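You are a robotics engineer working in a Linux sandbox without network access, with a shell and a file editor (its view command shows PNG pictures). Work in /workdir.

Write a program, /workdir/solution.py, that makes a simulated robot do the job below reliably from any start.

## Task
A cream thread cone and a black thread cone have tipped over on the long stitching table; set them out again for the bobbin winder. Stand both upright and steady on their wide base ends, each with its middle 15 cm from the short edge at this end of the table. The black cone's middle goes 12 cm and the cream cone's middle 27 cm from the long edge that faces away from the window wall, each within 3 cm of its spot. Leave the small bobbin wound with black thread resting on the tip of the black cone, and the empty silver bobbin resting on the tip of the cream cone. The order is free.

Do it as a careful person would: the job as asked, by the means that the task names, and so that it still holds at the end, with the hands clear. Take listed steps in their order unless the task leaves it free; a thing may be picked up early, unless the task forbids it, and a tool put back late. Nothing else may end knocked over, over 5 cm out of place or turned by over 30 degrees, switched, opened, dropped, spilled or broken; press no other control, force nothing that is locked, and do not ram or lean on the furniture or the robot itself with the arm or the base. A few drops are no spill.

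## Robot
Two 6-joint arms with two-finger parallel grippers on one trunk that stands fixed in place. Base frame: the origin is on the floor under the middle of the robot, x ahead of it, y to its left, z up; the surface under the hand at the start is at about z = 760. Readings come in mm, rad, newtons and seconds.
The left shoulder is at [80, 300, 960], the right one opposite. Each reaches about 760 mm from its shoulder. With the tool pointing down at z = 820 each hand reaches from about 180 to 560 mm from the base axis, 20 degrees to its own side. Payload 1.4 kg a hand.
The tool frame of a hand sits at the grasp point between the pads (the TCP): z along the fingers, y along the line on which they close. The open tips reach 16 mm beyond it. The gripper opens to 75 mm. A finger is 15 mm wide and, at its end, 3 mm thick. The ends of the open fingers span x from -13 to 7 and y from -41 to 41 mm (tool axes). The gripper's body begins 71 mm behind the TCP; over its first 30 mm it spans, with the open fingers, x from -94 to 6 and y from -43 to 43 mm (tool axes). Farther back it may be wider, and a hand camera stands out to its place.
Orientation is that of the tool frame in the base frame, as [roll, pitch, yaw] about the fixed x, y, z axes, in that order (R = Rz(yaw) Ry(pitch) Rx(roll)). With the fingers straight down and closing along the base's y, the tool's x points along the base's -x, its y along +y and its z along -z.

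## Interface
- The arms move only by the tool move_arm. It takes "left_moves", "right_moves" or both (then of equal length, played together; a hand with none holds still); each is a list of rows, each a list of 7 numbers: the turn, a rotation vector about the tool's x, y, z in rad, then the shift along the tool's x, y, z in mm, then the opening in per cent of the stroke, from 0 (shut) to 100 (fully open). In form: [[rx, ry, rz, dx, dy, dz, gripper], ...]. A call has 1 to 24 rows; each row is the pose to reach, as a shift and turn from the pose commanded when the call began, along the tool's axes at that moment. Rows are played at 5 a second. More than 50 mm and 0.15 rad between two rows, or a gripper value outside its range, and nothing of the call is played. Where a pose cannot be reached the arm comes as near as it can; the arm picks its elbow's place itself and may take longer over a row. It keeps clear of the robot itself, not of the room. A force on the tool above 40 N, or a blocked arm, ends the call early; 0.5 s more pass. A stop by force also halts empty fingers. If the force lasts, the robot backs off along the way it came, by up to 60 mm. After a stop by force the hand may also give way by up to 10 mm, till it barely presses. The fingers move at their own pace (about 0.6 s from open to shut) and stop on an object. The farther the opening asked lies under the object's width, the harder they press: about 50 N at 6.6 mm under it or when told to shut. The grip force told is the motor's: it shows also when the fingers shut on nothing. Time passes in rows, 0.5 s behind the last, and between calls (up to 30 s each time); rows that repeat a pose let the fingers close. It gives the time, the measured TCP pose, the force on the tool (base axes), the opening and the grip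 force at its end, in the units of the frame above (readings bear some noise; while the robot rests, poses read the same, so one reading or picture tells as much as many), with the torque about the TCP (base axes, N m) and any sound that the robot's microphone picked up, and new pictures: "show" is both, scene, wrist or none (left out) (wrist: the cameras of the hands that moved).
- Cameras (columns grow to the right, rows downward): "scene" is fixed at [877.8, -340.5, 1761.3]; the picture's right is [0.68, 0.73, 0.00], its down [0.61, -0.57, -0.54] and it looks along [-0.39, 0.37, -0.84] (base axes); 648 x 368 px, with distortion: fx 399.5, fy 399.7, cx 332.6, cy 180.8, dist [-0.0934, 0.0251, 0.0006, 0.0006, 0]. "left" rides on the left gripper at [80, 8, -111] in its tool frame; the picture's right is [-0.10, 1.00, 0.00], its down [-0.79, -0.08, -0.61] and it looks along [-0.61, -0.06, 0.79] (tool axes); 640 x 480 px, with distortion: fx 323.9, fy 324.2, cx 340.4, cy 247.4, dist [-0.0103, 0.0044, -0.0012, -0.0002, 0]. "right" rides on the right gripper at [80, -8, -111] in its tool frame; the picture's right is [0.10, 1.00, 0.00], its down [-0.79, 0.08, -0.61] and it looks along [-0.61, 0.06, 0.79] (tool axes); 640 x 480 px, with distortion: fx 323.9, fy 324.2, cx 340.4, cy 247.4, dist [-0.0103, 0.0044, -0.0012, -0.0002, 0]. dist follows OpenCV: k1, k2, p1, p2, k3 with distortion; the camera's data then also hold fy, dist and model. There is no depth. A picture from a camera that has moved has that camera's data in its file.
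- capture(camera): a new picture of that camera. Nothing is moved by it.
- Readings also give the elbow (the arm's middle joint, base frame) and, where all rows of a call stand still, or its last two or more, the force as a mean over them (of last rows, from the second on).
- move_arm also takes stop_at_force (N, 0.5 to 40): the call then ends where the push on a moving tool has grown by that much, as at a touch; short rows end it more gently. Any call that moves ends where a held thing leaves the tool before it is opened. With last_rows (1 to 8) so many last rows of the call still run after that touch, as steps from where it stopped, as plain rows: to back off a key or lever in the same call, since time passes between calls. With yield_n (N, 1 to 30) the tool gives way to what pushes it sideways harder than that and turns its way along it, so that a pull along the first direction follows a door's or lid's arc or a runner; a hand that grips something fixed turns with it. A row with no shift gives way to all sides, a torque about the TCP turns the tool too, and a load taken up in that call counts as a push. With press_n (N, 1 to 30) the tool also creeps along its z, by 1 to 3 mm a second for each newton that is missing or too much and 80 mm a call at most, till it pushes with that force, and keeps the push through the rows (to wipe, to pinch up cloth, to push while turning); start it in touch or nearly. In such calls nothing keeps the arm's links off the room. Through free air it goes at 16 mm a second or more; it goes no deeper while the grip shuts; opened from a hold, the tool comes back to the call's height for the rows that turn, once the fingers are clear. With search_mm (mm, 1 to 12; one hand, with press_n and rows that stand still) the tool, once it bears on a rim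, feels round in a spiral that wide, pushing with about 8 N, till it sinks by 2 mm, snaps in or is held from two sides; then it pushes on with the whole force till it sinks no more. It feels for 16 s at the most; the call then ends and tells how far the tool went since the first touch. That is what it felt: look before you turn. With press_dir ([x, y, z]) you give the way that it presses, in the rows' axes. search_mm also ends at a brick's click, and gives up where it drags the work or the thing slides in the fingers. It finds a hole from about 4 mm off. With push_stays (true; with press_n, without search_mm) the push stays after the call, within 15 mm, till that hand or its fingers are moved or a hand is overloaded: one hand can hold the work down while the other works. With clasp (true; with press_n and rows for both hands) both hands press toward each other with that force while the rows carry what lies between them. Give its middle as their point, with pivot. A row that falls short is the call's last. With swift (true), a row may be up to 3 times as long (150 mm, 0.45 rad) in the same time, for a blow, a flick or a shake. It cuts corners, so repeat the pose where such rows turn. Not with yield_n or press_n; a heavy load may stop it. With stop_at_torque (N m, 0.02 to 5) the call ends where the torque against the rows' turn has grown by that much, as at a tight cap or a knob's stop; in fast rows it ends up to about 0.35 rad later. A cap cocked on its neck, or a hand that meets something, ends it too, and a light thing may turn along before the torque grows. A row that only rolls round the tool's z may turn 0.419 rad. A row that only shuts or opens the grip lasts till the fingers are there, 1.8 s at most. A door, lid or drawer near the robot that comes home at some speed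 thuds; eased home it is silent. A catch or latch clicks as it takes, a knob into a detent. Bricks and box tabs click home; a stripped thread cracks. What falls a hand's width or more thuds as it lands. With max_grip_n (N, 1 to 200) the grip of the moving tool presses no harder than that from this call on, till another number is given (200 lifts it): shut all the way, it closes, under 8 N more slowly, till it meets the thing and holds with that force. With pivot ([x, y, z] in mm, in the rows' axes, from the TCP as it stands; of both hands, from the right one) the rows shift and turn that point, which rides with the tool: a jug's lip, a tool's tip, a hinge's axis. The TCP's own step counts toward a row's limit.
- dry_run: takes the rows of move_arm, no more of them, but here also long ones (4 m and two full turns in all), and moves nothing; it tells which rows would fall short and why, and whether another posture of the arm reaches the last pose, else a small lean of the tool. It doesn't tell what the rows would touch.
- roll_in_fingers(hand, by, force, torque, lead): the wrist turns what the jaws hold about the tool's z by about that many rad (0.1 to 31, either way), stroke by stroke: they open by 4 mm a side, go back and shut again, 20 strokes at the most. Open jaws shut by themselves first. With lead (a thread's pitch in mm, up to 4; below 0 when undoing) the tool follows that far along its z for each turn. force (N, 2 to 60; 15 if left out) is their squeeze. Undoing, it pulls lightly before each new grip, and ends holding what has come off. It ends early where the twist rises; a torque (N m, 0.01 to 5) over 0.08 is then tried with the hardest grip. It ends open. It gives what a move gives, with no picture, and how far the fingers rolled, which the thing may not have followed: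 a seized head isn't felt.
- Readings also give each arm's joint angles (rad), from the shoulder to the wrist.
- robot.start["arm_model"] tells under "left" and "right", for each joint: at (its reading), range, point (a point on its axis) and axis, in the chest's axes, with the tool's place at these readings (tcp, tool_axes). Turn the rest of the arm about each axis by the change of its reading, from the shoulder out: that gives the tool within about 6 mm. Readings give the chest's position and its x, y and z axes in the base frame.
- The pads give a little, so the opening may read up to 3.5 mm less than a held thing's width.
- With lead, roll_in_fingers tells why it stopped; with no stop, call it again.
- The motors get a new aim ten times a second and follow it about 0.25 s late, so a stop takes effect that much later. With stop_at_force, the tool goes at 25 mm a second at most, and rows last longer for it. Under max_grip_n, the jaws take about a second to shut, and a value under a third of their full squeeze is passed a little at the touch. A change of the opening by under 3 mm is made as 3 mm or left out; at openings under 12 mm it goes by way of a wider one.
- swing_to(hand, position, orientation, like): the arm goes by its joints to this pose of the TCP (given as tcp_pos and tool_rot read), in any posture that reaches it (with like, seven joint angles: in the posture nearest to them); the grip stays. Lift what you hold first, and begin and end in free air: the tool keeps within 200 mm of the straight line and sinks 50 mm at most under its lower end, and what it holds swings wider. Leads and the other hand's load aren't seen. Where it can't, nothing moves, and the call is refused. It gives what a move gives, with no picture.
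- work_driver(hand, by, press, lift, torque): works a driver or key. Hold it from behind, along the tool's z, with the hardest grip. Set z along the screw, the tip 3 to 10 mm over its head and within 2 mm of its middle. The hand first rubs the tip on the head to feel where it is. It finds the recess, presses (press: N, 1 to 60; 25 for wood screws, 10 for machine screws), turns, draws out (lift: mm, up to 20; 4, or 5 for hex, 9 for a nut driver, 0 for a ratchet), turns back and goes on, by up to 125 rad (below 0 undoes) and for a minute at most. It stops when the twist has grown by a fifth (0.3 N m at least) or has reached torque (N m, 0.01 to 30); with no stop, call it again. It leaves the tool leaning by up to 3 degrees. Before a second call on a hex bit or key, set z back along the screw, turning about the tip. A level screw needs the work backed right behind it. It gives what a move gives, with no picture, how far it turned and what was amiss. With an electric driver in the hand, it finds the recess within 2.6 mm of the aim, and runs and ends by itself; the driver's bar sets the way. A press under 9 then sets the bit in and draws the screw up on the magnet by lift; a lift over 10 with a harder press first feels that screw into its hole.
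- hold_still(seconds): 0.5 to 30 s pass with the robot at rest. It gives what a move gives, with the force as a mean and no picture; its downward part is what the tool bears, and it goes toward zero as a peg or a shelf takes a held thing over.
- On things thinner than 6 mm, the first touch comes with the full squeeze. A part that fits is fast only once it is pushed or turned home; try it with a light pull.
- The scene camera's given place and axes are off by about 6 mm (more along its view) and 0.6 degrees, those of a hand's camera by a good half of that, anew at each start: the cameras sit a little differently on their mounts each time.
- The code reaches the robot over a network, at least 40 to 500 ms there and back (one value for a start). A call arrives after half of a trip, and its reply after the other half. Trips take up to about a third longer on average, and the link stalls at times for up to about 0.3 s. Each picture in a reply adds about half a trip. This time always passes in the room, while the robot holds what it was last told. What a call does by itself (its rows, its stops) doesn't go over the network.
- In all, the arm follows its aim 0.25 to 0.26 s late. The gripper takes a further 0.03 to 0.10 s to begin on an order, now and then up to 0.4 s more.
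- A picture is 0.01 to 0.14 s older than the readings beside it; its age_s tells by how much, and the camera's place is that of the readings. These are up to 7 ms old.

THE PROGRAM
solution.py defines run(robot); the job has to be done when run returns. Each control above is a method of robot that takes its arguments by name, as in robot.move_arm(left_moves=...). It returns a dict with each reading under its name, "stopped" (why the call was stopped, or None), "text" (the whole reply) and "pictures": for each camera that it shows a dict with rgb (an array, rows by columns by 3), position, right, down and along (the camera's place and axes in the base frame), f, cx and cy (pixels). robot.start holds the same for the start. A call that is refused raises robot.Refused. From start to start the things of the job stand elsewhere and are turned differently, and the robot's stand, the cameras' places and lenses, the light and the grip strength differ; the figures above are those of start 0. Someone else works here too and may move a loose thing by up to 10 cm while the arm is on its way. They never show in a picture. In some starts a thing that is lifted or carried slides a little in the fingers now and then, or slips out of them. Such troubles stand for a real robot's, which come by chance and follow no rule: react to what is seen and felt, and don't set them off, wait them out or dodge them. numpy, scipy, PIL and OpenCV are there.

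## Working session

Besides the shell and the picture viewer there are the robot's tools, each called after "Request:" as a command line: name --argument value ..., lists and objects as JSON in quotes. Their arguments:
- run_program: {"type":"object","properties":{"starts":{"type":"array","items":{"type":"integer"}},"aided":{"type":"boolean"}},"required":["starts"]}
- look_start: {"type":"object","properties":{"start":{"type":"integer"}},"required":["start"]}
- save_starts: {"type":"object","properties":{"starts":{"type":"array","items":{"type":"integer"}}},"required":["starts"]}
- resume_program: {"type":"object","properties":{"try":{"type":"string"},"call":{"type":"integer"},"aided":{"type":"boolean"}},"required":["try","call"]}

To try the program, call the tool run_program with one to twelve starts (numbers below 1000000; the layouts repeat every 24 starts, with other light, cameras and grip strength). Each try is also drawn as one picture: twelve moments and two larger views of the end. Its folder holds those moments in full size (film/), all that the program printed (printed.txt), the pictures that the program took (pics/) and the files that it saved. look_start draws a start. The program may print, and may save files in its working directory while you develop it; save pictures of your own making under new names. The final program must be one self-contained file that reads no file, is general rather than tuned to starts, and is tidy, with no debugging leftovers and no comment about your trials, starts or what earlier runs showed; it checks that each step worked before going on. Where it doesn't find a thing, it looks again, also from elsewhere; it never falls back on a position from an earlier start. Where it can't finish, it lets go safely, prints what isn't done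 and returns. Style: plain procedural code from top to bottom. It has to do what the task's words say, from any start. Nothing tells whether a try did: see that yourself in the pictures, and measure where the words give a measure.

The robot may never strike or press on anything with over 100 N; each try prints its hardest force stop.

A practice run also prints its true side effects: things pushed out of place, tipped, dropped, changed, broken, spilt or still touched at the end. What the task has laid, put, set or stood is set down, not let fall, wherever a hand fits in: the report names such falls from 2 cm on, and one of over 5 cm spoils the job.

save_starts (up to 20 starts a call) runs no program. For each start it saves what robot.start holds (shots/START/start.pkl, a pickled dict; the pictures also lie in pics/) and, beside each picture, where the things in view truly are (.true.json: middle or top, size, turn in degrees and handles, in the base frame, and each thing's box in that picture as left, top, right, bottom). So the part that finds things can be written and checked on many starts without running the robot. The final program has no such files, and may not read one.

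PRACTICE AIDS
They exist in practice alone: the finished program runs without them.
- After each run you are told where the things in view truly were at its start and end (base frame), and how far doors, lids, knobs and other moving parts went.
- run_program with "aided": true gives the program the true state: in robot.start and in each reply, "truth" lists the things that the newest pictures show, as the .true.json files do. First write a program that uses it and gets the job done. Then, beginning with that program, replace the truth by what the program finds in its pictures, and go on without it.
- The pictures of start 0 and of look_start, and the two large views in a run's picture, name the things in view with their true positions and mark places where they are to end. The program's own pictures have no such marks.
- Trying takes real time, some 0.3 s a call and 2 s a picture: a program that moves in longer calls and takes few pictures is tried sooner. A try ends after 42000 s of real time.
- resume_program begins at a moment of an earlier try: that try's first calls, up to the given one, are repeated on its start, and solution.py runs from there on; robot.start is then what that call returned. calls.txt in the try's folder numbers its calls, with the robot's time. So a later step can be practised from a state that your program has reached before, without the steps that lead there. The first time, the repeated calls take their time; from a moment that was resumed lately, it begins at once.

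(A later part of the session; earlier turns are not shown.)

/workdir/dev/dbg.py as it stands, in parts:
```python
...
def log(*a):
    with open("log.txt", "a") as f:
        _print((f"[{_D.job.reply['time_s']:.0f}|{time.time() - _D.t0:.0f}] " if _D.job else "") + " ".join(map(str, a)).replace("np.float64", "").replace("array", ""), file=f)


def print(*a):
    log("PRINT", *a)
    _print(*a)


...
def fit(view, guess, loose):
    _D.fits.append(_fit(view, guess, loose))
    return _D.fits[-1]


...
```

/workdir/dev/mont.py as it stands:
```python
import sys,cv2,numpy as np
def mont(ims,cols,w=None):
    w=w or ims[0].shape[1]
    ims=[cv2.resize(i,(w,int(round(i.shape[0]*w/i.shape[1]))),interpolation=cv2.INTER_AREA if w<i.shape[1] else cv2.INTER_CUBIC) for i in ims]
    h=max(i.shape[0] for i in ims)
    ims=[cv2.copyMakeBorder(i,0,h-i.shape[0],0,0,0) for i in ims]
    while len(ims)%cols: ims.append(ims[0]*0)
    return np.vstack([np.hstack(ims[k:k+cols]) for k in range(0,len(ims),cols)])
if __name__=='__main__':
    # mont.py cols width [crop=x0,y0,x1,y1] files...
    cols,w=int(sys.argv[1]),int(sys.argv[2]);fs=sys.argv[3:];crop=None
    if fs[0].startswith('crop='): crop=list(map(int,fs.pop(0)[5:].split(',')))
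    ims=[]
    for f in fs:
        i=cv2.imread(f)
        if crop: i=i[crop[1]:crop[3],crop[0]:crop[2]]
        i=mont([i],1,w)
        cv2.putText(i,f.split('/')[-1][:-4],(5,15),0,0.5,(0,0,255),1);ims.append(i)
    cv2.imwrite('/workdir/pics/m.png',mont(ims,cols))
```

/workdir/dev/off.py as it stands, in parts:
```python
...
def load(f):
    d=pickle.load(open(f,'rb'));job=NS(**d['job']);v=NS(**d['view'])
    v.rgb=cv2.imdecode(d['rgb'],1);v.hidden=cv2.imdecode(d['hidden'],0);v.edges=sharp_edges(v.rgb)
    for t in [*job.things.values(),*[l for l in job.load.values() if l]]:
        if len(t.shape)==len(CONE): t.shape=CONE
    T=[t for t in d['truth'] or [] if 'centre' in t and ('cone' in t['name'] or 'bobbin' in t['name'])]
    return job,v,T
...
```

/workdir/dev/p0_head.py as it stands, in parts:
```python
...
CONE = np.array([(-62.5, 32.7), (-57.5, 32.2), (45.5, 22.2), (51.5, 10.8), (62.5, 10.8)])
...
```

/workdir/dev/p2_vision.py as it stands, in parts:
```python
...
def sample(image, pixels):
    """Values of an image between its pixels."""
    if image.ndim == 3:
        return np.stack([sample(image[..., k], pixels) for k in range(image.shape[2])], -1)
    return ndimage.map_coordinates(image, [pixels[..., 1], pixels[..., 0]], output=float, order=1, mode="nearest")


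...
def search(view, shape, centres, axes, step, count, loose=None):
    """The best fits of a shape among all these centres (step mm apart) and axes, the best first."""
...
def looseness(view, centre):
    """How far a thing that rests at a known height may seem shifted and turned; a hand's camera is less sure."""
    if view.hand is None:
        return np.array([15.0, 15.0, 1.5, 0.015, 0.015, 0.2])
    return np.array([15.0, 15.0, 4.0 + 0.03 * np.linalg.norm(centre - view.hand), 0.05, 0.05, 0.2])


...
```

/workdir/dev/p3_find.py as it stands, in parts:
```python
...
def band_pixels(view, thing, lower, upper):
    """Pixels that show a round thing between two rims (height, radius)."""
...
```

```bash
cd /workdir/runs/014_start98; ls | head -50; cat printed.txt | head -30; head -150 log.txt
```

```text
calls.txt
film
film.png
log.txt
pics
printed.txt
solution.py
v000_scene_find_table.pkl
v001_right_survey.pkl
v002_right_survey.pkl
v003_right_survey.pkl
v004_right_hover_over.pkl
v005_right_hover_over.pkl
v006_right_reach_round.pkl
v007_right_reach_round.pkl
v008_right_reach_round.pkl
v009_right_reach_round.pkl
v010_right_reach_round.pkl
v011_right_reach_round.pkl
v012_right_reach_round.pkl
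v013_right_reach_round.pkl
v014_right_hover_over.pkl
v015_right_hover_over.pkl
v016_right_reach_round.pkl
v017_right_reach_round.pkl
v018_right_hover_over.pkl
v019_right_hover_over.pkl
v020_right_reach_round.pkl
v021_right_reach_round.pkl
v022_right_reach_round.pkl
v023_right_reach_round.pkl
v024_right_reach_round.pkl
v025_right_reach_round.pkl
v026_right_reach_round.pkl
v027_right_reach_round.pkl
v028_right_hunt.pkl
v029_right_hunt.pkl
v030_right_hover_over.pkl
v031_right_hover_over.pkl
v032_right_reach_round.pkl
v033_right_reach_round.pkl
v034_right_hover_over.pkl
v035_right_hover_over.pkl
v036_right_reach_round.pkl
v037_right_reach_round.pkl
v038_right_reach_round.pkl
v039_right_reach_round.pkl
v040_right_reach_round.pkl
v041_right_reach_round.pkl
v042_right_reach_round.pkl
Setback: the fingers do not get round the wound bobbin.
Setback: the cream cone is not where it was.
Setback: the fingers do not get round the wound bobbin.
Setback: the cream cone is not where it was.
Setback: the fingers do not get round the wound bobbin.
Setback: the cream cone is not where it was.
Setback: the fingers do not get round the wound bobbin.
Setback: the cream cone is not where it was.
Setback: the black cone is not where it was.
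Setback: the cream cone is not where it was.
Setback: the black cone is not where it was.
Setback: the cream cone is not where it was.
Setback: the black cone is not where it was.
Setback: the cream cone is not where it was.
Setback: the black cone is not where it was.
Setback: the cream cone is not where it was.
Not done: the black cone is not in its place.
Not done: the cream cone is not in its place.
Not done: the wound bobbin is not in its place.
Not done: the empty bobbin is not in its place.
[2|8]       mv left 9 at [248.1 299.9 940.3] defl [1.6 1.8 0.1] F [2.5, -0.7, -2.1] op 74.9 0.1 
[5|19]       mv right 9 at [ 248.5 -296.8  939.5] defl [ 2.   0.4 -0.7] F [4.9, -0.1, 1.5] op 74.9 0.1 
[5|21]   LOOK 0 scene find_table TRUE thread [633.0, -50.0, 787.0] 96; thread [634.0, 65.0, 787.0] 96; empty  [290.0, -307.0, 766.0] 0; bobbin [330.0, -45.0, 765.0] 0; thread [657.0, -290.0, 822.0] 0
[5|23] table_in -> (([250.9, 137.4, 760. ]), (0.2633517294299809))
[9|38]       mv right 8 at [ 304.8 -177.3  978.7] defl [-3.8 -1.8 -1. ] F [-2.1, -2.2, -2.3] op 74.9 0.1 
[9|40]   LOOK 1 right survey TRUE thread [633.0, -50.0, 787.0] 96; thread [634.0, 65.0, 787.0] 96; empty  [290.0, -307.0, 766.0] 0; bobbin [330.0, -45.0, 765.0] 0; thread [657.0, -290.0, 822.0] 0
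[9|44] cones_in -> (0.60 [683.4 -33.2 798.9] ax [-98   4 -17])cream
[9|45] bobbins_in -> (0.82 [356.1 -20.2 762.5] ax [ -3  -2 100])
[9|45] take_in -> (['cream', 'wound'], 'clutter', 0, 'mounts', {'left': 0, 'right': 1})
[16|72]       mv right 10 at [ 476.7 -176.   981.3] defl [0.3 1.1 3.5] F [-6.5, -0.8, -1.9] op 74.9 0.0 
[16|74]   LOOK 2 right survey TRUE thread [633.0, -50.0, 787.0] 96; thread [634.0, 65.0, 787.0] 96; empty  [290.0, -307.0, 766.0] 0; bobbin [330.0, -45.0, 765.0] 0; thread [657.0, -290.0, 822.0] 0; thread [737.0, -290.0, 822.0] 0
[16|77] cones_in -> (0.64 [668.  -39.2 789.6] ax [-98   3 -18])cream (0.60 [ 677.3 -289.7  832.8] ax [-10  -2  99])None
[16|78] bobbins_in -> 
[16|78] take_in -> (['cream'], 'clutter', 8, 'mounts', {'left': 0, 'right': 1})
[22|101]       mv right 6 at [ 548.4 -193.5  976.8] defl [-1.   1.2  4.6] F [-8.3, -1.5, -4.1] op 74.9 0.2 
[22|104]   LOOK 3 right survey TRUE thread [633.0, -50.0, 787.0] 96; thread [634.0, 65.0, 787.0] 96; empty  [290.0, -307.0, 766.0] 0; bobbin [330.0, -45.0, 765.0] 0; thread [657.0, -290.0, 822.0] 0; thread [737.0, -290.0, 822.0] 0
[22|107] cones_in -> (0.60 [664.8 -40.3 797. ] ax [-100   -9   -3])cream (0.61 [ 672.1 -287.7  837. ] ax [-11  -2  99])None (0.61 [659.3  70.5 806.6] ax [-98   3 -18])black (0.45 [ 749.8 -289.8  844.2] ax [ -8  -2 100])None
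[22|108] bobbins_in -> 
[22|108] take_in -> (['cream', 'black'], 'clutter', 13, 'mounts', {'left': 0, 'right': 1})
[22|108] attend_to === black
[22|108] pick_up === wound ['aside']
[22|108] plan_grasp -> wound ['aside'] right cost -2.37 [354.3 -20.6 773.4] head 12 lean 15 op 48.0 room 42
[29|141]       mv right 15 at [319.1 -31.5 898.9] defl [-0.5 -1.5 -2.7] F [5.1, 3.6, 0.4] op 74.9 0.1 
[29|143]   LOOK 4 right hover_over TRUE thread [633.0, -50.0, 787.0] 96; thread [634.0, 65.0, 787.0] 96; empty  [290.0, -307.0, 766.0] 0; bobbin [330.0, -45.0, 765.0] 0; thread [657.0, -290.0, 822.0] 0
[29|146] cones_in -> 
[29|147] bobbins_in -> (0.75 [338.5 -16.4 760.2] ax [ -3  -4 100])
[29|147] take_in -> (['wound'], 'clutter', 20, 'mounts', {'left': 0, 'right': 2})
[29|147] plan_grasp -> wound ['aside'] right cost -2.45 [336.7 -16.8 771.1] head 12 lean 15 op 48.0 room 33
[35|172]       mv right 6 at [332.3 -18.4 814.9] defl [0.2 3.2 4.4] F [-3.3, -2.7, 1.2] op 48.0 0.1 
[35|175]   LOOK 5 right hover_over TRUE thread [633.0, -50.0, 787.0] 96; thread [634.0, 65.0, 787.0] 96; empty  [290.0, -307.0, 766.0] 0; bobbin [330.0, -45.0, 765.0] 0; thread [657.0, -290.0, 822.0] 0
[35|175] sight -> (0.74 [333.6 -23.2 759.9] ax [-9 -4 99]) moved [-4.9 -6.8 -0.3]
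[35|175] plan_grasp -> wound ['aside'] right cost -2.53 [331.7 -23.6 770.8] head 12 lean 15 op 48.0 room 28
[38|184]       mv right 1 at [329.2 -24.3 791.2] defl [0.7 4.  5.8] F [-0.1, 0.0, 1.4] op 48.0 0.1 
[38|185]   LOOK 6 right reach_round TRUE thread [633.0, -50.0, 787.0] 96; thread [634.0, 65.0, 787.0] 96; empty  [290.0, -307.0, 766.0] 0; bobbin [330.0, -45.0, 765.0] 0; thread [657.0, -290.0, 822.0] 0
[38|185] sight -> (0.77 [333.3 -24.1 761.3] ax [ -7  -7 100]) moved [-0.3 -1.   1.4]
[38|185] touch_down === right
[39|193]       mv right 1 at [329.8 -25.3 779.6] defl [ 0.4  3.8 16.2] F [-2.8, -1.8, 8.9] op 48.0 0.0 
[40|198]       mv right 1 at [329.2 -24.4 779.5] defl [ 0.3  4.2 22.1] F [-3.5, -4.1, 10.8] op 47.8 0.0 
[40|200]   LOOK 7 right reach_round TRUE thread [633.0, -50.0, 787.0] 96; thread [634.0, 65.0, 787.0] 96; empty  [290.0, -307.0, 766.0] 0; bobbin [330.0, -45.0, 765.0] 0; thread [657.0, -290.0, 822.0] 0
[40|200] sight -> (0.72 [331.3 -24.6 760.7] ax [ -6  -6 100]) moved [-1.9 -0.5 -0.6]
[42|208]       mv right 1 at [319.4 -28.5 798.3] defl [ 1.2  0.8 -3.1] F [3.4, 2.2, -1.8] op 48.0 0.1 
[42|210]   LOOK 8 right reach_round TRUE thread [633.0, -50.0, 787.0] 96; thread [634.0, 65.0, 787.0] 96; empty  [290.0, -307.0, 766.0] 0; bobbin [330.0, -45.0, 765.0] 0; thread [657.0, -290.0, 822.0] 0
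[42|210] sight -> (0.74 [332.4 -22.  763.4] ax [ -6  -7 100]) moved [ 8.4  4.9 -4.9]
[42|210] touch_down === right
[45|221]       mv right 1 at [327.8 -24.  780.1] defl [-5.  -3.1 10.9] F [-5.3, -4.7, 6.0] op 48.0 0.1 
[46|226]       mv right 1 at [327.6 -24.  779.4] defl [-0.7  2.5 19.9] F [0.5, 0.9, 10.0] op 47.8 0.1 
[46|228]   LOOK 9 right reach_round TRUE thread [633.0, -50.0, 787.0] 96; thread [634.0, 65.0, 787.0] 96; empty  [290.0, -307.0, 766.0] 0; bobbin [330.0, -45.0, 765.0] 0; thread [657.0, -290.0, 822.0] 0
[46|228] sight -> (0.74 [331.9 -25.  760.8] ax [ -6  -6 100]) moved [-0.5 -3.  -2.6]
[48|237]       mv right 1 at [319.6 -29.5 797.8] defl [ 0.7  0.  -3.6] F [2.8, 2.2, -1.8] op 48.0 0.0 
[48|238]   LOOK 10 right reach_round TRUE thread [633.0, -50.0, 787.0] 96; thread [634.0, 65.0, 787.0] 96; empty  [290.0, -307.0, 766.0] 0; bobbin [330.0, -45.0, 765.0] 0; thread [657.0, -290.0, 822.0] 0
[48|238] sight -> (0.76 [332.8 -21.9 763.1] ax [ -6  -7 100]) moved [ 8.1  5.2 -5.1]
[48|238] touch_down === right
[50|249]       mv right 1 at [328.7 -24.3 780.1] defl [-5.3 -2.7 11.2] F [-4.6, -3.6, 6.7] op 48.0 0.1 
[51|254]       mv right 1 at [327.7 -23.3 779.5] defl [ 0.1  2.1 20.3] F [-0.9, -0.3, 11.7] op 47.8 0.1 
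[51|257]   LOOK 11 right reach_round TRUE thread [633.0, -50.0, 787.0] 96; thread [634.0, 65.0, 787.0] 96; empty  [290.0, -307.0, 766.0] 0; bobbin [330.0, -45.0, 765.0] 0; thread [657.0, -290.0, 822.0] 0
[51|257] sight -> (0.74 [331.1 -24.1 760.6] ax [ -6  -6 100]) moved [-1.6 -2.2 -2.5]
[53|265]       mv right 1 at [318.1 -28.6 797.7] defl [ 0.2  0.1 -3.8] F [2.7, 1.3, -3.1] op 48.0 0.2 
[53|267]   LOOK 12 right reach_round TRUE thread [633.0, -50.0, 787.0] 96; thread [634.0, 65.0, 787.0] 96; empty  [290.0, -307.0, 766.0] 0; bobbin [330.0, -45.0, 765.0] 0; thread [657.0, -290.0, 822.0] 0
[53|267] sight -> (0.80 [332.9 -22.  763.2] ax [ -6  -6 100]) moved [ 9.3  4.3 -5. ]
[53|267] touch_down === right
[56|276]       mv right 1 at [327.3 -23.5 779.9] defl [-7.6 -1.1 10.8] F [-2.2, -1.5, 6.4] op 48.0 0.0 
[57|280]       mv right 1 at [327.2 -23.8 779.1] defl [-2.4  3.5 19.8] F [-1.6, -0.2, 11.5] op 48.0 0.0 
[57|282]   LOOK 13 right reach_round TRUE thread [633.0, -50.0, 787.0] 96; thread [634.0, 65.0, 787.0] 96; empty  [290.0, -307.0, 766.0] 0; bobbin [330.0, -45.0, 765.0] 0; thread [657.0, -290.0, 822.0] 0
[57|282] sight -> (0.74 [331.6 -24.8 760.5] ax [ -6  -7 100]) moved [-1.3 -2.8 -2.7]
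[57|282] PRINT Setback: the fingers do not get round the wound bobbin.
[57|282] recover === 
[60|293]       mv right 1 at [327.5 -22.2 840.8] defl [-2.  -0.7 -4.4] F [-2.2, -2.5, -1.7] op 48.0 0.1 
[60|293] attend_to === cream
[60|293] pick_up === cream ['spot']
[60|293] plan_grasp -> cream ['spot'] right cost -3.50 [650.9 -41.6 799.5] head 5 lean 45 op 75.0 room 36
[63|306]       mv right 12 at [563.  -39.8 902.2] defl [-2.5  2.4  4. ] F [-6.2, -3.8, -1.2] op 74.9 0.0 
[63|309]   LOOK 14 right hover_over TRUE thread [633.0, -50.0, 787.0] 96; thread [634.0, 65.0, 787.0] 96; empty  [290.0, -307.0, 766.0] 0; bobbin [330.0, -45.0, 765.0] 0; thread [657.0, -290.0, 822.0] 0; thread [737.0, -290.0, 822.0] 0
[63|311] cones_in -> (0.59 [634.4 -37.5 807.6] ax [-99   1 -15])cream (0.65 [640.6  76.9 813.5] ax [-99   2 -16])black
[63|311] bobbins_in -> 
[63|311] take_in -> (['cream', 'black'], 'clutter', 18, 'mounts', {'left': 0, 'right': 3})
[63|311] plan_grasp -> cream ['spot'] right cost -3.68 [620.6 -37.4 808.4] head -1 lean 45 op 75.0 room 38
[68|330]       mv right 4 at [593.3 -36.3 879.7] defl [0.1 1.9 6.8] F [-6.4, -2.8, 0.4] op 74.9 0.0 
[68|331]   LOOK 15 right hover_over TRUE thread [633.0, -50.0, 787.0] 96; thread [634.0, 65.0, 787.0] 96; empty  [290.0, -307.0, 766.0] 0; bobbin [330.0, -45.0, 765.0] 0; thread [657.0, -290.0, 822.0] 0; thread [737.0, -290.0, 822.0] 0
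[68|331] sight -> (0.61 [638.7  76.3 811.1] ax [-99   1 -16]) moved [-1.9 -0.6 -2.4]
[68|331] sight -> (0.67 [633.5 -37.7 804.8] ax [-99   1 -16]) moved [-1.  -0.2 -2.8]
[68|332] plan_grasp -> cream ['spot'] right cost -3.73 [619.6 -37.6 805.6] head -0 lean 45 op 75.0 room 37
[70|340]       mv right 1 at [607.  -37.8 838.4] defl [-2.4  0.   4.8] F [-7.7, -3.2, 1.4] op 74.9 0.1 
[70|342]   LOOK 16 right reach_round TRUE thread [633.0, -50.0, 787.0] 96; thread [634.0, 65.0, 787.0] 96; empty  [290.0, -307.0, 766.0] 0; bobbin [330.0, -45.0, 765.0] 0; thread [657.0, -290.0, 822.0] 0; thread [737.0, -290.0, 822.0] 0
[70|342] sight -> (0.61 [631.8 -40.  802.9] ax [-99   1 -17]) moved [-1.7 -2.3 -1.8]
[72|349]       mv right 1 at [618.3 -39.3 805.9] defl [-2.   1.1  5. ] F [-5.9, -2.6, 1.4] op 74.9 0.0 
[72|351]   LOOK 17 right reach_round TRUE thread [633.0, -50.0, 787.0] 96; thread [634.0, 65.0, 787.0] 96; empty  [290.0, -307.0, 766.0] 0; bobbin [330.0, -45.0, 765.0] 0; thread [657.0, -290.0, 822.0] 0; thread [737.0, -290.0, 822.0] 0
[72|351] sight -> None [(0.64)]
[72|351] PRINT Setback: the cream cone is not where it was.
[72|351] recover === 
[74|361]       mv right 1 at [618.6 -39.  861.7] defl [ -1.5  -0.7 -13.5] F [0.5, 0.2, -2.9] op 74.9 0.0 
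[74|361] attend_to === black
[74|361] pick_up === wound ['aside']
[74|361] plan_grasp -> wound ['aside'] right cost -2.23 [322.6 -27.3 778.8] head 12 lean 15 op 48.0 room 23
[78|379]       mv right 16 at [289.3 -36.3 898.7] defl [ 3.3  0.4 -2.5] F [5.0, 4.3, -0.1] op 74.9 0.1 
[78|381]   LOOK 18 right hover_over TRUE thread [633.0, -50.0, 787.0] 96; thread [634.0, 65.0, 787.0] 96; empty  [290.0, -307.0, 766.0] 0; bobbin [330.0, -45.0, 765.0] 0; thread [657.0, -290.0, 822.0] 0
[78|386] cones_in -> 
[78|387] bobbins_in -> (0.75 [340.  -14.8 760.4] ax [ -5  -2 100])
[78|387] take_in -> (['wound'], 'clutter', 18, 'mounts', {'left': 0, 'right': 4})
[78|388] plan_grasp -> wound ['aside'] right cost -2.46 [338.1 -15.2 771.3] head 12 lean 15 op 48.0 room 34
[85|413]       mv right 7 at [336.3 -15.  818.1] defl [-2.3  0.8  3.2] F [-2.1, -1.8, 1.1] op 48.0 0.0 
[85|415]   LOOK 19 right hover_over TRUE thread [633.0, -50.0, 787.0] 96; thread [634.0, 65.0, 787.0] 96; empty  [290.0, -307.0, 766.0] 0; bobbin [330.0, -45.0, 765.0] 0; thread [657.0, -290.0, 822.0] 0
[85|415] sight -> (0.76 [333.6 -23.5 759.6] ax [-10  -4  99]) moved [-6.4 -8.7 -0.8]
[85|415] plan_grasp -> wound ['aside'] right cost -2.52 [331.8 -23.9 770.5] head 12 lean 15 op 48.0 room 28
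[87|423]       mv right 1 at [328.9 -24.2 790.6] defl [1.2 3.6 5.5] F [-0.5, 0.7, 1.4] op 48.0 0.0 
[87|424]   LOOK 20 right reach_round TRUE thread [633.0, -50.0, 787.0] 96; thread [634.0, 65.0, 787.0] 96; empty  [290.0, -307.0, 766.0] 0; bobbin [330.0, -45.0, 765.0] 0; thread [657.0, -290.0, 822.0] 0
[87|424] sight -> (0.74 [333.1 -24.  761.3] ax [ -7  -6 100]) moved [-0.5 -0.5  1.7]
[87|424] touch_down === right
[89|431]       mv right 1 at [330.3 -24.9 779.7] defl [ 1.1  4.  16.3] F [-2.2, -1.0, 9.3] op 48.0 0.1 
[90|434]       mv right 1 at [330.1 -24.4 779.1] defl [ 2.1  3.1 21.7] F [-0.6, 0.5, 13.5] op 47.8 0.1 
[90|436]   LOOK 21 right reach_round TRUE thread [633.0, -50.0, 787.0] 96; thread [634.0, 65.0, 787.0] 96; empty  [290.0, -307.0, 766.0] 0; bobbin [330.0, -45.0, 765.0] 0; thread [657.0, -290.0, 822.0] 0
[90|436] sight -> (0.73 [330.9 -23.8 760.6] ax [ -6  -6 100]) moved [-2.2  0.2 -0.7]
[92|442]       mv right 1 at [318.8 -27.7 797.4] defl [ 0.6  0.7 -3.7] F [2.0, 1.8, -1.8] op 48.0 0.0 
[92|444]   LOOK 22 right reach_round TRUE thread [633.0, -50.0, 787.0] 96; thread [634.0, 65.0, 787.0] 96; empty  [290.0, -307.0, 766.0] 0; bobbin [330.0, -45.0, 765.0] 0; thread [657.0, -290.0, 822.0] 0
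[92|444] sight -> (0.76 [332.7 -22.2 763.2] ax [ -6  -6 100]) moved [ 8.8  3.7 -4.6]
[92|444] touch_down === right
[94|451]       mv right 1 at [327.  -23.5 780.1] defl [-6.9 -1.6 11.1] F [-5.5, -5.2, 7.0] op 48.0 0.2 
[95|455]       mv right 1 at [327.1 -23.9 779.2] defl [-2.5  3.8 19.9] F [-1.5, -0.4, 11.9] op 47.8 0.0 
[95|457]   LOOK 23 right reach_round TRUE thread [633.0, -50.0, 787.0] 96; thread [634.0, 65.0, 787.0] 96; empty  [290.0, -307.0, 766.0] 0; bobbin [330.0, -45.0, 765.0] 0; thread [657.0, -290.0, 822.0] 0
[95|457] sight -> (0.72 [332.3 -25.3 760.6] ax [ -6  -6 100]) moved [-0.4 -3.  -2.6]
[97|464]       mv right 1 at [320.7 -29.7 797.7] defl [ 1.4  0.  -3.5] F [3.1, 1.6, -3.2] op 48.0 0.0 
[97|466]   LOOK 24 right reach_round TRUE thread [633.0, -50.0, 787.0] 96; thread [634.0, 65.0, 787.0] 96; empty  [290.0, -307.0, 766.0] 0; bobbin [330.0, -45.0, 765.0] 0; thread [657.0, -290.0, 822.0] 0
[97|466] sight -> (0.76 [332.6 -22.3 763.1] ax [ -6  -7 100]) moved [ 7.5  5.  -4.8]
[97|466] touch_down === right
[100|473]       mv right 1 at [328.9 -25.1 780.2] defl [-5.2 -2.8 11.2] F [-6.6, -5.5, 6.8] op 48.0 0.1 
[101|478]       mv right 1 at [328.  -24.2 779.4] defl [ 0.6  1.5 20.2] F [0.6, -0.1, 11.2] op 47.8 0.0 
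[101|480]   LOOK 25 right reach_round TRUE thread [633.0, -50.0, 787.0] 96; thread [634.0, 65.0, 787.0] 96; empty  [290.0, -307.0, 766.0] 0; bobbin [330.0, -45.0, 765.0] 0; thread [657.0, -290.0, 822.0] 0
[101|480] sight -> (0.74 [331.1 -24.  761.2] ax [ -6  -7 100]) moved [-1.5 -1.7 -2. ]
[103|485]       mv right 1 at [319.5 -28.7 797. ] defl [ 1.  -0.2 -4.4] F [3.0, 1.6, -1.9] op 48.0 0.1 
[103|487]   LOOK 26 right reach_round TRUE thread [633.0, -50.0, 787.0] 96; thread [634.0, 65.0, 787.0] 96; empty  [290.0, -307.0, 766.0] 0; bobbin [330.0, -45.0, 765.0] 0; thread [657.0, -290.0, 822.0] 0
[103|487] sight -> (0.79 [332.8 -21.9 763.1] ax [ -6  -7 100]) moved [ 8.5  4.2 -5.1]
[103|487] touch_down === right
[105|495]       mv right 1 at [327.2 -24.2 780. ] defl [-6.2 -3.2 11.1] F [-5.2, -4.5, 6.4] op 48.0 0.0 
[106|498]       mv right 1 at [327.  -24.3 779.4] defl [-1.6  2.  20.2] F [-1.7, -0.1, 12.4] op 47.8 0.0 
[106|500]   LOOK 27 right reach_round TRUE thread [633.0, -50.0, 787.0] 96; thread [634.0, 65.0, 787.0] 96; empty  [290.0, -307.0, 766.0] 0; bobbin [330.0, -45.0, 765.0] 0; thread [657.0, -290.0, 822.0] 0
[106|500] sight -> (0.73 [331.9 -24.9 760.7] ax [ -6  -7 100]) moved [-0.9 -3.  -2.3]
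[106|500] PRINT Setback: the fingers do not get round the wound bobbin.
[106|500] recover === 
[109|508]       mv right 1 at [327.6 -23.8 839.3] defl [-1.7 -1.8 -6.2] F [1.3, 1.3, -1.9] op 48.0 0.0 
[109|508] attend_to === cream
[109|508] hunt === cream
[113|521]       mv right 13 at [562.4 -58.1 932.5] defl [0.7 1.9 5.9] F [-11.4, -5.6, -3.4] op 74.9 0.0 
[113|523]   LOOK 28 right hunt TRUE thread [633.0, -50.0, 787.0] 96; thread [634.0, 65.0, 787.0] 96; empty  [290.0, -307.0, 766.0] 0; bobbin [330.0, -45.0, 765.0] 0; thread [657.0, -290.0, 822.0] 0; thread [737.0, -290.0, 822.0] 0
[113|526] cones_in -> (0.68 [650.9  78.8 806.7] ax [-99   4 -17])black
[113|526] bobbins_in -> 
[113|526] take_in -> (['black'], 'clutter', 5, 'mounts', {'left': 0, 'right': 5})
[119|546]       mv right 9 at [ 548.6 -194.1  976.6] defl [-0.4  0.6 -6.1] F [2.1, 1.7, -0.3] op 74.9 0.1 
[119|548]   LOOK 29 right hunt TRUE thread [633.0, -50.0, 787.0] 96; thread [634.0, 65.0, 787.0] 96; empty  [290.0, -307.0, 766.0] 0; bobbin [330.0, -45.0, 765.0] 0; thread [657.0, -290.0, 822.0] 0; thread [737.0, -290.0, 822.0] 0
[119|551] cones_in -> (0.62 [664.6 -40.5 799.1] ax [-99  -9  -4])cream (0.62 [659.2  70.4 808.3] ax [-98   3 -18])black (0.61 [ 664.  -286.8  843.7] ax [-11  -1  99])None (0.47 [ 756.6 -291.   844.4] ax [-11  -2  99])None
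[119|551] bobbins_in -> 
[119|551] take_in -> (['cream', 'black'], 'clutter', 14, 'mounts', {'left': 0, 'right': 5})
```

```bash
cd /workdir/dev; export OMP_NUM_THREADS=1 OPENBLAS_NUM_THREADS=1
cat > t32.py <<'E'
from off import *
import re
for run in sorted(glob.glob('/workdir/runs/014_*')):
    L=open(run+'/log.txt').read().split('\n');n=None;cnt=0
    for l in L:
        m=re.search(r'LOOK (\d+) (\w+) (\w+)',l)
        if m: n=int(m.group(1));tag=m.group(3)
        m=re.search(r'Setback: the (\w+) \w+ is not where',l)
        if m and cnt<5:
            cnt+=1
            name=m.group(1);job,v,T=load(glob.glob(f'{run}/v{n:03d}_*')[0])
            if name not in job.things: continue
            t=job.things[name];b=fit(v,t,looseness(v,t.centre))
            px=band_pixels(v,b,*(CONE[1:3] if b.shape is CONE else [(5.75,9.5),(5.75,0.)]))
            print(run[-8:],n,tag,name,round(b.score,2),b.centre-t.centre,len(px),np.mean(np.linalg.norm(sample(v.edges,px),axis=-1)>1.5).round(2) if len(px) else None)
E
python3 t32.py
```

```text
start100 7 reach_round black 0.65 [-0.2  1.6 -0.5] 0 None
start100 12 reach_round cream 0.66 [-1.5 -0.1 -1.3] 3 0.0
start100 16 reach_round black 0.62 [-0.3  1.8 -0.5] 0 None
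start100 22 reach_round cream 0.67 [-2.  -0.1 -1.2] 3 0.0
start100 26 reach_round black 0.63 [-0.2  2.  -0.7] 0 None
start101 15 reach_round black 0.65 [ 1.8  0.2 -0.4] 0 None
start101 20 reach_round cream 0.65 [ 2.4  0.8 -0.6] 0 None
start101 24 reach_round black 0.67 [ 1.   0.8 -0.6] 0 None
start101 30 reach_round cream 0.61 [ 2.1  1.  -0.1] 0 None
start101 34 reach_round black 0.65 [ 1.1 -0.3 -0.1] 0 None
start105 18 reach_round black 0.66 [ 0.9  0.  -0.3] 0 None
start105 23 reach_round black 0.66 [ 0.9 -0.1 -0.4] 0 None
start105 28 reach_round black 0.64 [ 0.6  0.1 -0.1] 0 None
start105 33 reach_round black 0.66 [ 1.1 -0.  -0.8] 0 None
start105 38 reach_round black 0.66 [ 1.5  0.3 -0.1] 0 None
start106 7 reach_round cream 0.64 [ 0.7 -0.6 -0.2] 0 None
start106 12 reach_round black 0.67 [ 1.  -0.1 -0.2] 0 None
start106 16 reach_round cream 0.6 [ 0.8 -0.  -0.5] 0 None
start106 21 reach_round black 0.64 [ 1.  -0.  -0.6] 0 None
start106 25 reach_round cream 0.63 [ 0.6 -0.4 -0.2] 0 None
_start96 15 reach_round black 0.67 [-0.4  0.3 -0.7] 0 None
_start96 19 hover_over black 0.05 [ 0.3 -0.7 -2.7] 66 0.0
_start96 23 hover_over black 0.05 [-7.5  1.9  5.2] 66 0.0
_start96 27 hover_over black 0.04 [ 1.3 -0.5  0.3] 62 0.02
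_start96 31 hover_over black 0.04 [ 1.4 -0.2 -0.2] 66 0.02
_start97 7 reach_round black 0.61 [-0.4  1.5 -0.3] 0 None
_start97 11 reach_round cream 0.67 [-0.1  1.  -0.5] 0 None
_start97 15 reach_round black 0.63 [-0.1  1.3 -0.5] 0 None
_start97 19 reach_round cream 0.67 [ 0.   0.8 -0.3] 0 None
_start97 23 reach_round black 0.61 [-0.3  1.6  0.1] 0 None
_start98 17 reach_round cream 0.64 [-2.4 -1.3 -1.5] 6 0.17
_start98 33 reach_round cream 0.64 [-1.7 -1.3 -1.3] 6 0.17
_start98 49 reach_round cream 0.63 [-2.1 -1.5 -1.4] 5 0.2
_start98 64 reach_round cream 0.61 [-1.9 -1.  -1.4] 6 0.0
_start98 68 reach_round black 0.64 [-0.1  2.1 -0.7] 0 None
_start99 7 reach_round black 0.67 [-0.1  1.9 -0.5] 0 None
_start99 12 reach_round cream 0.72 [ 1.8  1.9 -0.3] 0 None
_start99 16 reach_round black 0.66 [-0.2  2.  -0.5] 0 None
_start99 22 reach_round cream 0.69 [ 2.   1.8 -0.4] 0 None
_start99 26 reach_round black 0.66 [-0.3  2.  -0.1] 0 None
```

```bash
cd /workdir/runs; cat 014_start105/printed.txt; grep -v "  mv " 014_start105/log.txt | sed 's/TRUE.*empty /TRUE empty/' | cut -c1-220 | sed -n '1,200p'
```

```text
Setback: the black cone is not where it was.
Setback: the black cone is not where it was.
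Setback: the black cone is not where it was.
Setback: the black cone is not where it was.
Setback: the black cone is not where it was.
Setback: the black cone is not where it was.
Setback: the black cone is not where it was.
Setback: the black cone is not where it was.
Setback: the empty bobbin is not where it was.
Setback: there is no room to take the empty bobbin.
Setback: the empty bobbin is not where it was.
Setback: the right arm does not reach.
Setback: the empty bobbin is not where it was.
Setback: the empty bobbin is not where it was.
Setback: there is no room to take the empty bobbin.
Not done: the black cone is not in its place.
Not done: the wound bobbin is not in its place.
Not done: the empty bobbin is not in its place.
[5|23]   LOOK 0 scene find_table TRUE empty [682.0, -76.0, 766.0] 0; bobbin [531.0, -12.0, 765.0] 0
[5|24] table_in -> (([239.9, 146.2, 760. ]), (-0.26452046635485366))
[9|43]   LOOK 1 right survey TRUE empty [682.0, -76.0, 766.0] 0; bobbin [531.0, -12.0, 765.0] 0
[9|50] cones_in -> 
[9|50] bobbins_in -> (0.65 [583.6  35.8 776. ] ax [ -4  -1 100])
[9|50] take_in -> (['wound'], 'clutter', 0, 'mounts', {'left': 0, 'right': 1})
[16|82]   LOOK 2 right survey TRUE empty [682.0, -76.0, 766.0] 0; bobbin [531.0, -12.0, 765.0] 0
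[16|84] cones_in -> 
[16|85] bobbins_in -> (0.77 [717.9 -55.5 789.3] ax [ -3  -1 100]) (0.67 [564.7  11.8 765.4] ax [ -3   0 100])
[16|85] take_in -> (['empty', 'wound'], 'clutter', 2, 'mounts', {'left': 0, 'right': 1})
[22|108]   LOOK 3 right survey TRUE empty [682.0, -76.0, 766.0] 0; bobbin [531.0, -12.0, 765.0] 0
[22|111] cones_in -> (0.68 [639.   -5.  812.5] ax [-94 -28 -18])cream
[22|112] bobbins_in -> (0.78 [711.6 -65.  792.6] ax [ -4   0 100]) (0.70 [563.4   7.  763.1] ax [ -5   1 100]) (0.44 [756.3 -41.4 760.3] ax [  2   0 100])
[22|112] take_in -> (['cream', 'empty', 'wound'], 'clutter', 1, 'mounts', {'left': 0, 'right': 1})
[22|112] attend_to === cream
[22|112] pick_up === cream ['spot']
[22|112] plan_grasp -> cream ['spot'] right cost -3.61 [625.8  -9.  813. ] head 17 lean 45 op 75.0 room 41
[28|140]   LOOK 4 right hover_over TRUE empty [682.0, -76.0, 766.0] 0; bobbin [531.0, -12.0, 765.0] 0
[28|142] cones_in -> 
[28|143] bobbins_in -> 
[28|143] take_in -> ([], 'clutter', 0, 'mounts', {'left': 0, 'right': 1})
[28|143] sight -> (0.65 [622.4  11.7 816.5] ax [-95 -26 -19]) moved [-16.6  16.7   4. ]
[28|143] plan_grasp -> cream ['spot'] right cost -3.67 [609.2   8.1 816.9] head 15 lean 45 op 75.0 room 41
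[33|166]   LOOK 5 right hover_over TRUE empty [682.0, -76.0, 766.0] 0; bobbin [531.0, -12.0, 765.0] 0
[33|167] sight -> (0.68 [682.3 -51.9 798.5] ax [ -8  -3 100]) moved [-29.4  13.1   5.9]
[33|167] sight -> None [(0.68), (0.68), 0.0]
[33|167] sight -> (0.66 [621.6  13.1 812.9] ax [-95 -25 -19]) moved [-0.8  1.4 -3.6]
[33|167] plan_grasp -> cream ['spot'] right cost -3.72 [608.4   9.6 813.3] head 15 lean 45 op 75.0 room 41
[36|179]   LOOK 6 right reach_round TRUE empty [682.0, -76.0, 766.0] 0; bobbin [531.0, -12.0, 765.0] 0
[36|179] sight -> (0.61 [619.4   9.5 810.2] ax [-95 -25 -20]) moved [-2.3 -3.6 -2.7]
[38|190]   LOOK 7 right reach_round TRUE empty [682.0, -76.0, 766.0] 0; bobbin [531.0, -12.0, 765.0] 0
[38|190] sight -> (0.59 [616.6   8.2 808.4] ax [-95 -25 -20]) moved [-2.7 -1.3 -1.8]
[38|190] reach_round -> (0.00 [-4.3 -1.5 10.2] ax [ 83   0 -55])
[44|220]   LOOK 8 right check_load TRUE empty [682.0, -76.0, 766.0] 0; bobbin [531.0, -12.0, 765.0] 0
[44|221] check_load -> ('(0.00 [-4.6 -0.8 10.1] ax [ 83   1 -55])', [(0.65)])
[52|261]   LOOK 9 right check_load TRUE empty [682.0, -76.0, 766.0] 0; bobbin [531.0, -12.0, 765.0] 0
[52|261] check_load -> ('(0.00 [-6.  -1.8 12.2] ax [ 83   1 -56])', [(0.76)])
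[52|261] carry -> spot [ 391.7 -129.5  831.9] head -66 lean 56
[52|261] touch_down === right
[57|287]   LOOK 10 scene align_with_scene TRUE empty [682.0, -76.0, 766.0] 0; bobbin [531.0, -12.0, 765.0] 0
[57|287] align_with_scene -> (False, 'shift', ([0., 0., 0.]), 'corner', ([239.9, 146.2, 760. ]), {'cream': ([-0.4, -0.4])})
[57|287] let_go === right
[62|309] check_cone === cream right
[62|312]   LOOK 11 right check_cone TRUE empty [682.0, -76.0, 766.0] 0; bobbin [531.0, -12.0, 765.0] 0
[62|312] sight -> None [(0.72)]
[68|334]   LOOK 12 right check_cone TRUE empty [682.0, -76.0, 766.0] 0; bobbin [531.0, -12.0, 765.0] 0
[68|334] sight -> (0.60 [ 406.3 -109.   837.6] ax [-12  -3  99]) moved [17.9 15.8 23.2]
[68|334] check_spot === cream 17.0
[72|348]   LOOK 13 scene align_with_scene TRUE empty [682.0, -76.0, 766.0] 0; bobbin [531.0, -12.0, 765.0] 0
[72|348] align_with_scene -> (False, 'shift', ([0., 0., 0.]), 'corner', ([239.9, 146.2, 760. ]), {'cream': ([17.6, 15.5])})
[72|348] attend_to === black
[72|348] hunt === black
[77|364]   LOOK 14 right hunt TRUE empty [682.0, -76.0, 766.0] 0; bobbin [531.0, -12.0, 765.0] 0
[77|364] sight -> None [0.0]
[77|366] cones_in -> (0.68 [653.4  79.9 809.1] ax [-98  -4 -21])black
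[77|367] bobbins_in -> (0.72 [561.1  10.6 763.1] ax [ -5   1 100]) (0.79 [710.3 -60.5 792.1] ax [ -5   0 100]) (0.46 [752.4 -37.6 761.5] ax [  2   0 100])
[77|367] take_in -> (['black', 'wound', 'empty'], 'clutter', 2, 'mounts', {'left': 0, 'right': 3})
[77|367] pick_up === black ['spot']
[77|367] plan_grasp -> black ['spot'] left cost -3.42 [639.7  79.3 809.1] head 2 lean 45 op 75.0 room 37
[88|407]   LOOK 15 left hover_over TRUE empty [682.0, -76.0, 766.0] 0; bobbin [531.0, -12.0, 765.0] 0
[88|407] sight -> None [0.0]
[88|409] cones_in -> (0.70 [627.1  66.8 789.2] ax [-100   -4   -6])black
[88|409] bobbins_in -> (0.58 [675.1 -72.7 770.3] ax [ -1   3 100])
[88|409] take_in -> (['black', 'empty'], 'clutter', 6, 'mounts', {'left': 0, 'right': 3})
[88|410] plan_grasp -> black ['spot'] left cost -3.68 [613.1  66.3 791.3] head 2 lean 45 op 75.0 room 30
[93|424]   LOOK 16 left hover_over TRUE empty [682.0, -76.0, 766.0] 0; bobbin [531.0, -12.0, 765.0] 0
[93|425] sight -> (0.55 [675.3 -73.5 770.1] ax [ -2   3 100]) moved [ 0.2 -0.8 -0.3]
[93|425] sight -> None [(0.55), (0.33), (0.02)]
[93|425] sight -> (0.65 [628.2  66.1 788.6] ax [-100   -4   -7]) moved [ 1.1 -0.7 -0.5]
[93|425] plan_grasp -> black ['spot'] left cost -3.72 [614.2  65.5 790.7] head 2 lean 45 op 75.0 room 29
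[96|435]   LOOK 17 left reach_round TRUE empty [682.0, -76.0, 766.0] 0; bobbin [531.0, -12.0, 765.0] 0
[96|435] sight -> (0.63 [629.6  69.  788.6] ax [-100   -5   -8]) moved [1.4 2.9 0. ]
[98|441]   LOOK 18 left reach_round TRUE empty [682.0, -76.0, 766.0] 0; bobbin [531.0, -12.0, 765.0] 0
[98|441] sight -> None [(0.66)]
[98|441] PRINT Setback: the black cone is not where it was.
[98|441] recover === 
[101|449] attend_to === black
[101|449] hunt === black
[103|458]   LOOK 19 left hunt TRUE empty [682.0, -76.0, 766.0] 0; bobbin [531.0, -12.0, 765.0] 0
[103|458] sight -> None [0.0]
[103|463] cones_in -> (0.71 [628.3  67.6 791.1] ax [-100   -4   -6])black
[103|464] bobbins_in -> (0.74 [677.4 -73.2 771.3] ax [ -2   2 100])
[103|464] take_in -> (['black', 'empty'], 'clutter', 3, 'mounts', {'left': 0, 'right': 3})
[103|464] pick_up === black ['spot', 'aside']
[103|464] plan_grasp -> black ['spot', 'aside'] left cost -3.56 [614.3  67.  793.2] head 2 lean 45 op 75.0 room 31
[109|482]   LOOK 20 left hover_over TRUE empty [682.0, -76.0, 766.0] 0; bobbin [531.0, -12.0, 765.0] 0
[109|482] sight -> None [0.0]
[109|485] cones_in -> (0.68 [630.1  70.5 790.2] ax [-100   -5   -6])black
[109|485] bobbins_in -> (0.68 [679.3 -69.8 770.4] ax [ -1   3 100])
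[109|485] take_in -> (['black', 'empty'], 'clutter', 2, 'mounts', {'left': 0, 'right': 3})
[109|485] plan_grasp -> black ['spot', 'aside'] left cost -3.58 [616.2  69.8 792.3] head 3 lean 45 op 75.0 room 31
[115|504]   LOOK 21 left hover_over TRUE empty [682.0, -76.0, 766.0] 0; bobbin [531.0, -12.0, 765.0] 0
[115|504] sight -> (0.52 [676.  -73.3 770.7] ax [ -1   3 100]) moved [-3.3 -3.5  0.3]
[115|505] sight -> None [(0.52), (0.18), (0.03)]
[115|505] sight -> (0.69 [628.5  66.3 789.5] ax [-100   -4   -7]) moved [-1.6 -4.1 -0.7]
[115|505] plan_grasp -> black ['spot', 'aside'] left cost -3.72 [614.5  65.8 791.5] head 2 lean 45 op 75.0 room 30
[118|513]   LOOK 22 left reach_round TRUE empty [682.0, -76.0, 766.0] 0; bobbin [531.0, -12.0, 765.0] 0
[118|513] sight -> (0.63 [629.8  69.2 788.6] ax [-100   -4   -7]) moved [ 1.3  2.8 -0.9]
[120|522]   LOOK 23 left reach_round TRUE empty [682.0, -76.0, 766.0] 0; bobbin [531.0, -12.0, 765.0] 0
[120|522] sight -> None [(0.66)]
[120|522] PRINT Setback: the black cone is not where it was.
[120|522] recover === 
[123|532] attend_to === black
[123|532] hunt === black
[125|542]   LOOK 24 left hunt TRUE empty [682.0, -76.0, 766.0] 0; bobbin [531.0, -12.0, 765.0] 0
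[125|542] sight -> None [0.0]
[125|545] cones_in -> (0.69 [628.6  67.4 790.7] ax [-100   -4   -6])black
[125|545] bobbins_in -> (0.74 [676.9 -73.2 771.4] ax [ -2   1 100])
[125|545] take_in -> (['black', 'empty'], 'clutter', 2, 'mounts', {'left': 0, 'right': 3})
[125|545] pick_up === black ['spot', 'aside']
[125|545] plan_grasp -> black ['spot', 'aside'] left cost -3.56 [614.7  66.7 792.8] head 3 lean 45 op 75.0 room 31
[131|563]   LOOK 25 left hover_over TRUE empty [682.0, -76.0, 766.0] 0; bobbin [531.0, -12.0, 765.0] 0
[131|563] sight -> None [0.0]
[131|565] cones_in -> (0.69 [630.1  70.3 790.7] ax [-100   -5   -6])black
[131|566] bobbins_in -> (0.69 [679.2 -70.  771.1] ax [ -1   2 100])
[131|566] take_in -> (['black', 'empty'], 'clutter', 2, 'mounts', {'left': 0, 'right': 3})
[131|566] plan_grasp -> black ['spot', 'aside'] left cost -3.58 [616.2  69.6 792.8] head 3 lean 45 op 75.0 room 31
[137|586]   LOOK 26 left hover_over TRUE empty [682.0, -76.0, 766.0] 0; bobbin [531.0, -12.0, 765.0] 0
[137|586] sight -> (0.53 [675.5 -73.2 771.2] ax [ -1   3 100]) moved [-3.7 -3.3  0.2]
[137|586] sight -> None [(0.53), (0.17), (0.02)]
[137|586] sight -> (0.67 [628.4  66.2 789.7] ax [-100   -4   -7]) moved [-1.7 -4.1 -1. ]
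[137|587] plan_grasp -> black ['spot', 'aside'] left cost -3.72 [614.5  65.7 791.7] head 2 lean 45 op 75.0 room 30
[140|598]   LOOK 27 left reach_round TRUE empty [682.0, -76.0, 766.0] 0; bobbin [531.0, -12.0, 765.0] 0
[140|598] sight -> (0.63 [629.9  68.9 788.2] ax [-100   -4   -7]) moved [ 1.5  2.6 -1.6]
[142|606]   LOOK 28 left reach_round TRUE empty [682.0, -76.0, 766.0] 0; bobbin [531.0, -12.0, 765.0] 0
[142|606] sight -> None [(0.64)]
[142|606] PRINT Setback: the black cone is not where it was.
[142|606] recover === 
[145|615] attend_to === black
[145|615] hunt === black
[148|625]   LOOK 29 left hunt TRUE empty [682.0, -76.0, 766.0] 0; bobbin [531.0, -12.0, 765.0] 0
[148|625] sight -> None [0.0]
[148|628] cones_in -> (0.71 [628.3  67.5 791.2] ax [-100   -4   -6])black
[148|628] bobbins_in -> (0.75 [677.1 -73.4 771.5] ax [ -1   2 100])
[148|628] take_in -> (['black', 'empty'], 'clutter', 2, 'mounts', {'left': 0, 'right': 3})
[148|628] pick_up === black ['spot', 'aside']
[148|628] plan_grasp -> black ['spot', 'aside'] left cost -3.56 [614.3  66.9 793.4] head 2 lean 45 op 75.0 room 32
[153|647]   LOOK 30 left hover_over TRUE empty [682.0, -76.0, 766.0] 0; bobbin [531.0, -12.0, 765.0] 0
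[153|647] sight -> None [0.0]
[153|650] cones_in -> (0.69 [629.8  70.5 790.3] ax [-100   -5   -6])black
[153|651] bobbins_in -> (0.68 [678.6 -69.8 770.7] ax [  0   2 100])
[153|651] take_in -> (['black', 'empty'], 'clutter', 2, 'mounts', {'left': 0, 'right': 3})
[153|651] plan_grasp -> black ['spot', 'aside'] left cost -3.58 [615.9  69.8 792.4] head 3 lean 45 op 75.0 room 31
[160|672]   LOOK 31 left hover_over TRUE empty [682.0, -76.0, 766.0] 0; bobbin [531.0, -12.0, 765.0] 0
[160|672] sight -> (0.52 [675.6 -73.4 771.1] ax [ -1   4 100]) moved [-3.  -3.6  0.3]
[160|672] sight -> None [(0.52), (0.32), (0.02)]
[160|672] sight -> (0.68 [628.4  66.2 789.8] ax [-100   -4   -7]) moved [-1.5 -4.3 -0.6]
[160|672] plan_grasp -> black ['spot', 'aside'] left cost -3.72 [614.4  65.6 791.8] head 2 lean 45 op 75.0 room 30
[162|680]   LOOK 32 left reach_round TRUE empty [682.0, -76.0, 766.0] 0; bobbin [531.0, -12.0, 765.0] 0
[162|680] sight -> (0.62 [629.7  69.2 788.8] ax [-100   -5   -7]) moved [ 1.4  3.1 -1. ]
[165|687]   LOOK 33 left reach_round TRUE empty [682.0, -76.0, 766.0] 0; bobbin [531.0, -12.0, 765.0] 0
[165|688] sight -> None [(0.66)]
[165|688] PRINT Setback: the black cone is not where it was.
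[165|688] recover === 
[168|695] attend_to === black
[168|695] hunt === black
[170|703]   LOOK 34 left hunt TRUE empty [682.0, -76.0, 766.0] 0; bobbin [531.0, -12.0, 765.0] 0
[170|703] sight -> None [0.0]
[170|706] cones_in -> (0.71 [628.5  67.7 791. ] ax [-100   -4   -6])black
[170|707] bobbins_in -> (0.73 [677.1 -73.  771.4] ax [ -1   2 100])
[170|707] take_in -> (['black', 'empty'], 'clutter', 2, 'mounts', {'left': 0, 'right': 3})
[170|707] pick_up === black ['spot', 'aside']
[170|707] plan_grasp -> black ['spot', 'aside'] left cost -3.56 [614.5  67.1 793.1] head 2 lean 45 op 75.0 room 31
[176|723]   LOOK 35 left hover_over TRUE empty [682.0, -76.0, 766.0] 0; bobbin [531.0, -12.0, 765.0] 0
[176|723] sight -> None [0.0]
[176|728] cones_in -> (0.71 [629.5  70.2 790.3] ax [-100   -5   -6])black
[176|729] bobbins_in -> (0.68 [677.4 -69.4 771.5] ax [  0   2 100])
[176|729] take_in -> (['black', 'empty'], 'clutter', 2, 'mounts', {'left': 0, 'right': 3})
[176|729] plan_grasp -> black ['spot', 'aside'] left cost -3.58 [615.6  69.5 792.4] head 3 lean 45 op 75.0 room 31
[182|747]   LOOK 36 left hover_over TRUE empty [682.0, -76.0, 766.0] 0; bobbin [531.0, -12.0, 765.0] 0
[182|748] sight -> (0.51 [675.9 -73.7 770.7] ax [ -2   4 100]) moved [-1.5 -4.2 -0.8]
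[182|748] sight -> None [(0.51), (0.21), (0.03)]
[182|748] sight -> (0.69 [628.5  66.1 789.5] ax [-100   -4   -7]) moved [-1.  -4.  -0.8]
[182|748] plan_grasp -> black ['spot', 'aside'] left cost -3.72 [614.6  65.6 791.5] head 2 lean 45 op 75.0 room 30
[185|757]   LOOK 37 left reach_round TRUE empty [682.0, -76.0, 766.0] 0; bobbin [531.0, -12.0, 765.0] 0
[185|757] sight -> (0.63 [629.4  68.8 788.4] ax [-100   -4   -7]) moved [ 0.9  2.7 -1.1]
[187|764]   LOOK 38 left reach_round TRUE empty [682.0, -76.0, 766.0] 0; bobbin [531.0, -12.0, 765.0] 0
[187|764] sight -> None [(0.66)]
[187|764] PRINT Setback: the black cone is not where it was.
[187|764] recover === 
[190|773] attend_to === black
[190|773] hunt === black
[192|783]   LOOK 39 left hunt TRUE empty [682.0, -76.0, 766.0] 0; bobbin [531.0, -12.0, 765.0] 0
[192|783] sight -> None [0.0]
[192|786] cones_in -> (0.68 [628.5  67.7 791.3] ax [-100   -4   -6])black
[192|787] bobbins_in -> (0.74 [677.6 -73.3 771.4] ax [ -2   2 100])
[192|787] take_in -> (['black', 'empty'], 'clutter', 2, 'mounts', {'left': 0, 'right': 3})
[192|787] pick_up === black ['spot', 'aside']
[192|787] plan_grasp -> black ['spot', 'aside'] left cost -3.56 [614.6  67.1 793.4] head 2 lean 45 op 75.0 room 32
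[198|806]   LOOK 40 left hover_over TRUE empty [682.0, -76.0, 766.0] 0; bobbin [531.0, -12.0, 765.0] 0
[198|806] sight -> None [0.0]
[198|809] cones_in -> (0.72 [629.8  70.1 790.6] ax [-100   -5   -6])black
[198|809] bobbins_in -> (0.69 [679.7 -70.5 770.3] ax [ -1   3 100])
[198|809] take_in -> (['black', 'empty'], 'clutter', 2, 'mounts', {'left': 0, 'right': 3})
[198|809] plan_grasp -> black ['spot', 'aside'] left cost -3.58 [615.9  69.5 792.8] head 3 lean 45 op 75.0 room 31
[205|827]   LOOK 41 left hover_over TRUE empty [682.0, -76.0, 766.0] 0; bobbin [531.0, -12.0, 765.0] 0
[205|827] sight -> (0.54 [676.  -73.3 770.9] ax [ -1   3 100]) moved [-3.7 -2.8  0.5]
[205|827] sight -> None [(0.54), (0.18), (0.01)]
[205|827] sight -> (0.69 [628.4  66.4 789.7] ax [-100   -4   -7]) moved [-1.4 -3.8 -0.9]
[205|828] plan_grasp -> black ['spot', 'aside'] left cost -3.72 [614.5  65.8 791.8] head 2 lean 45 op 75.0 room 30
```

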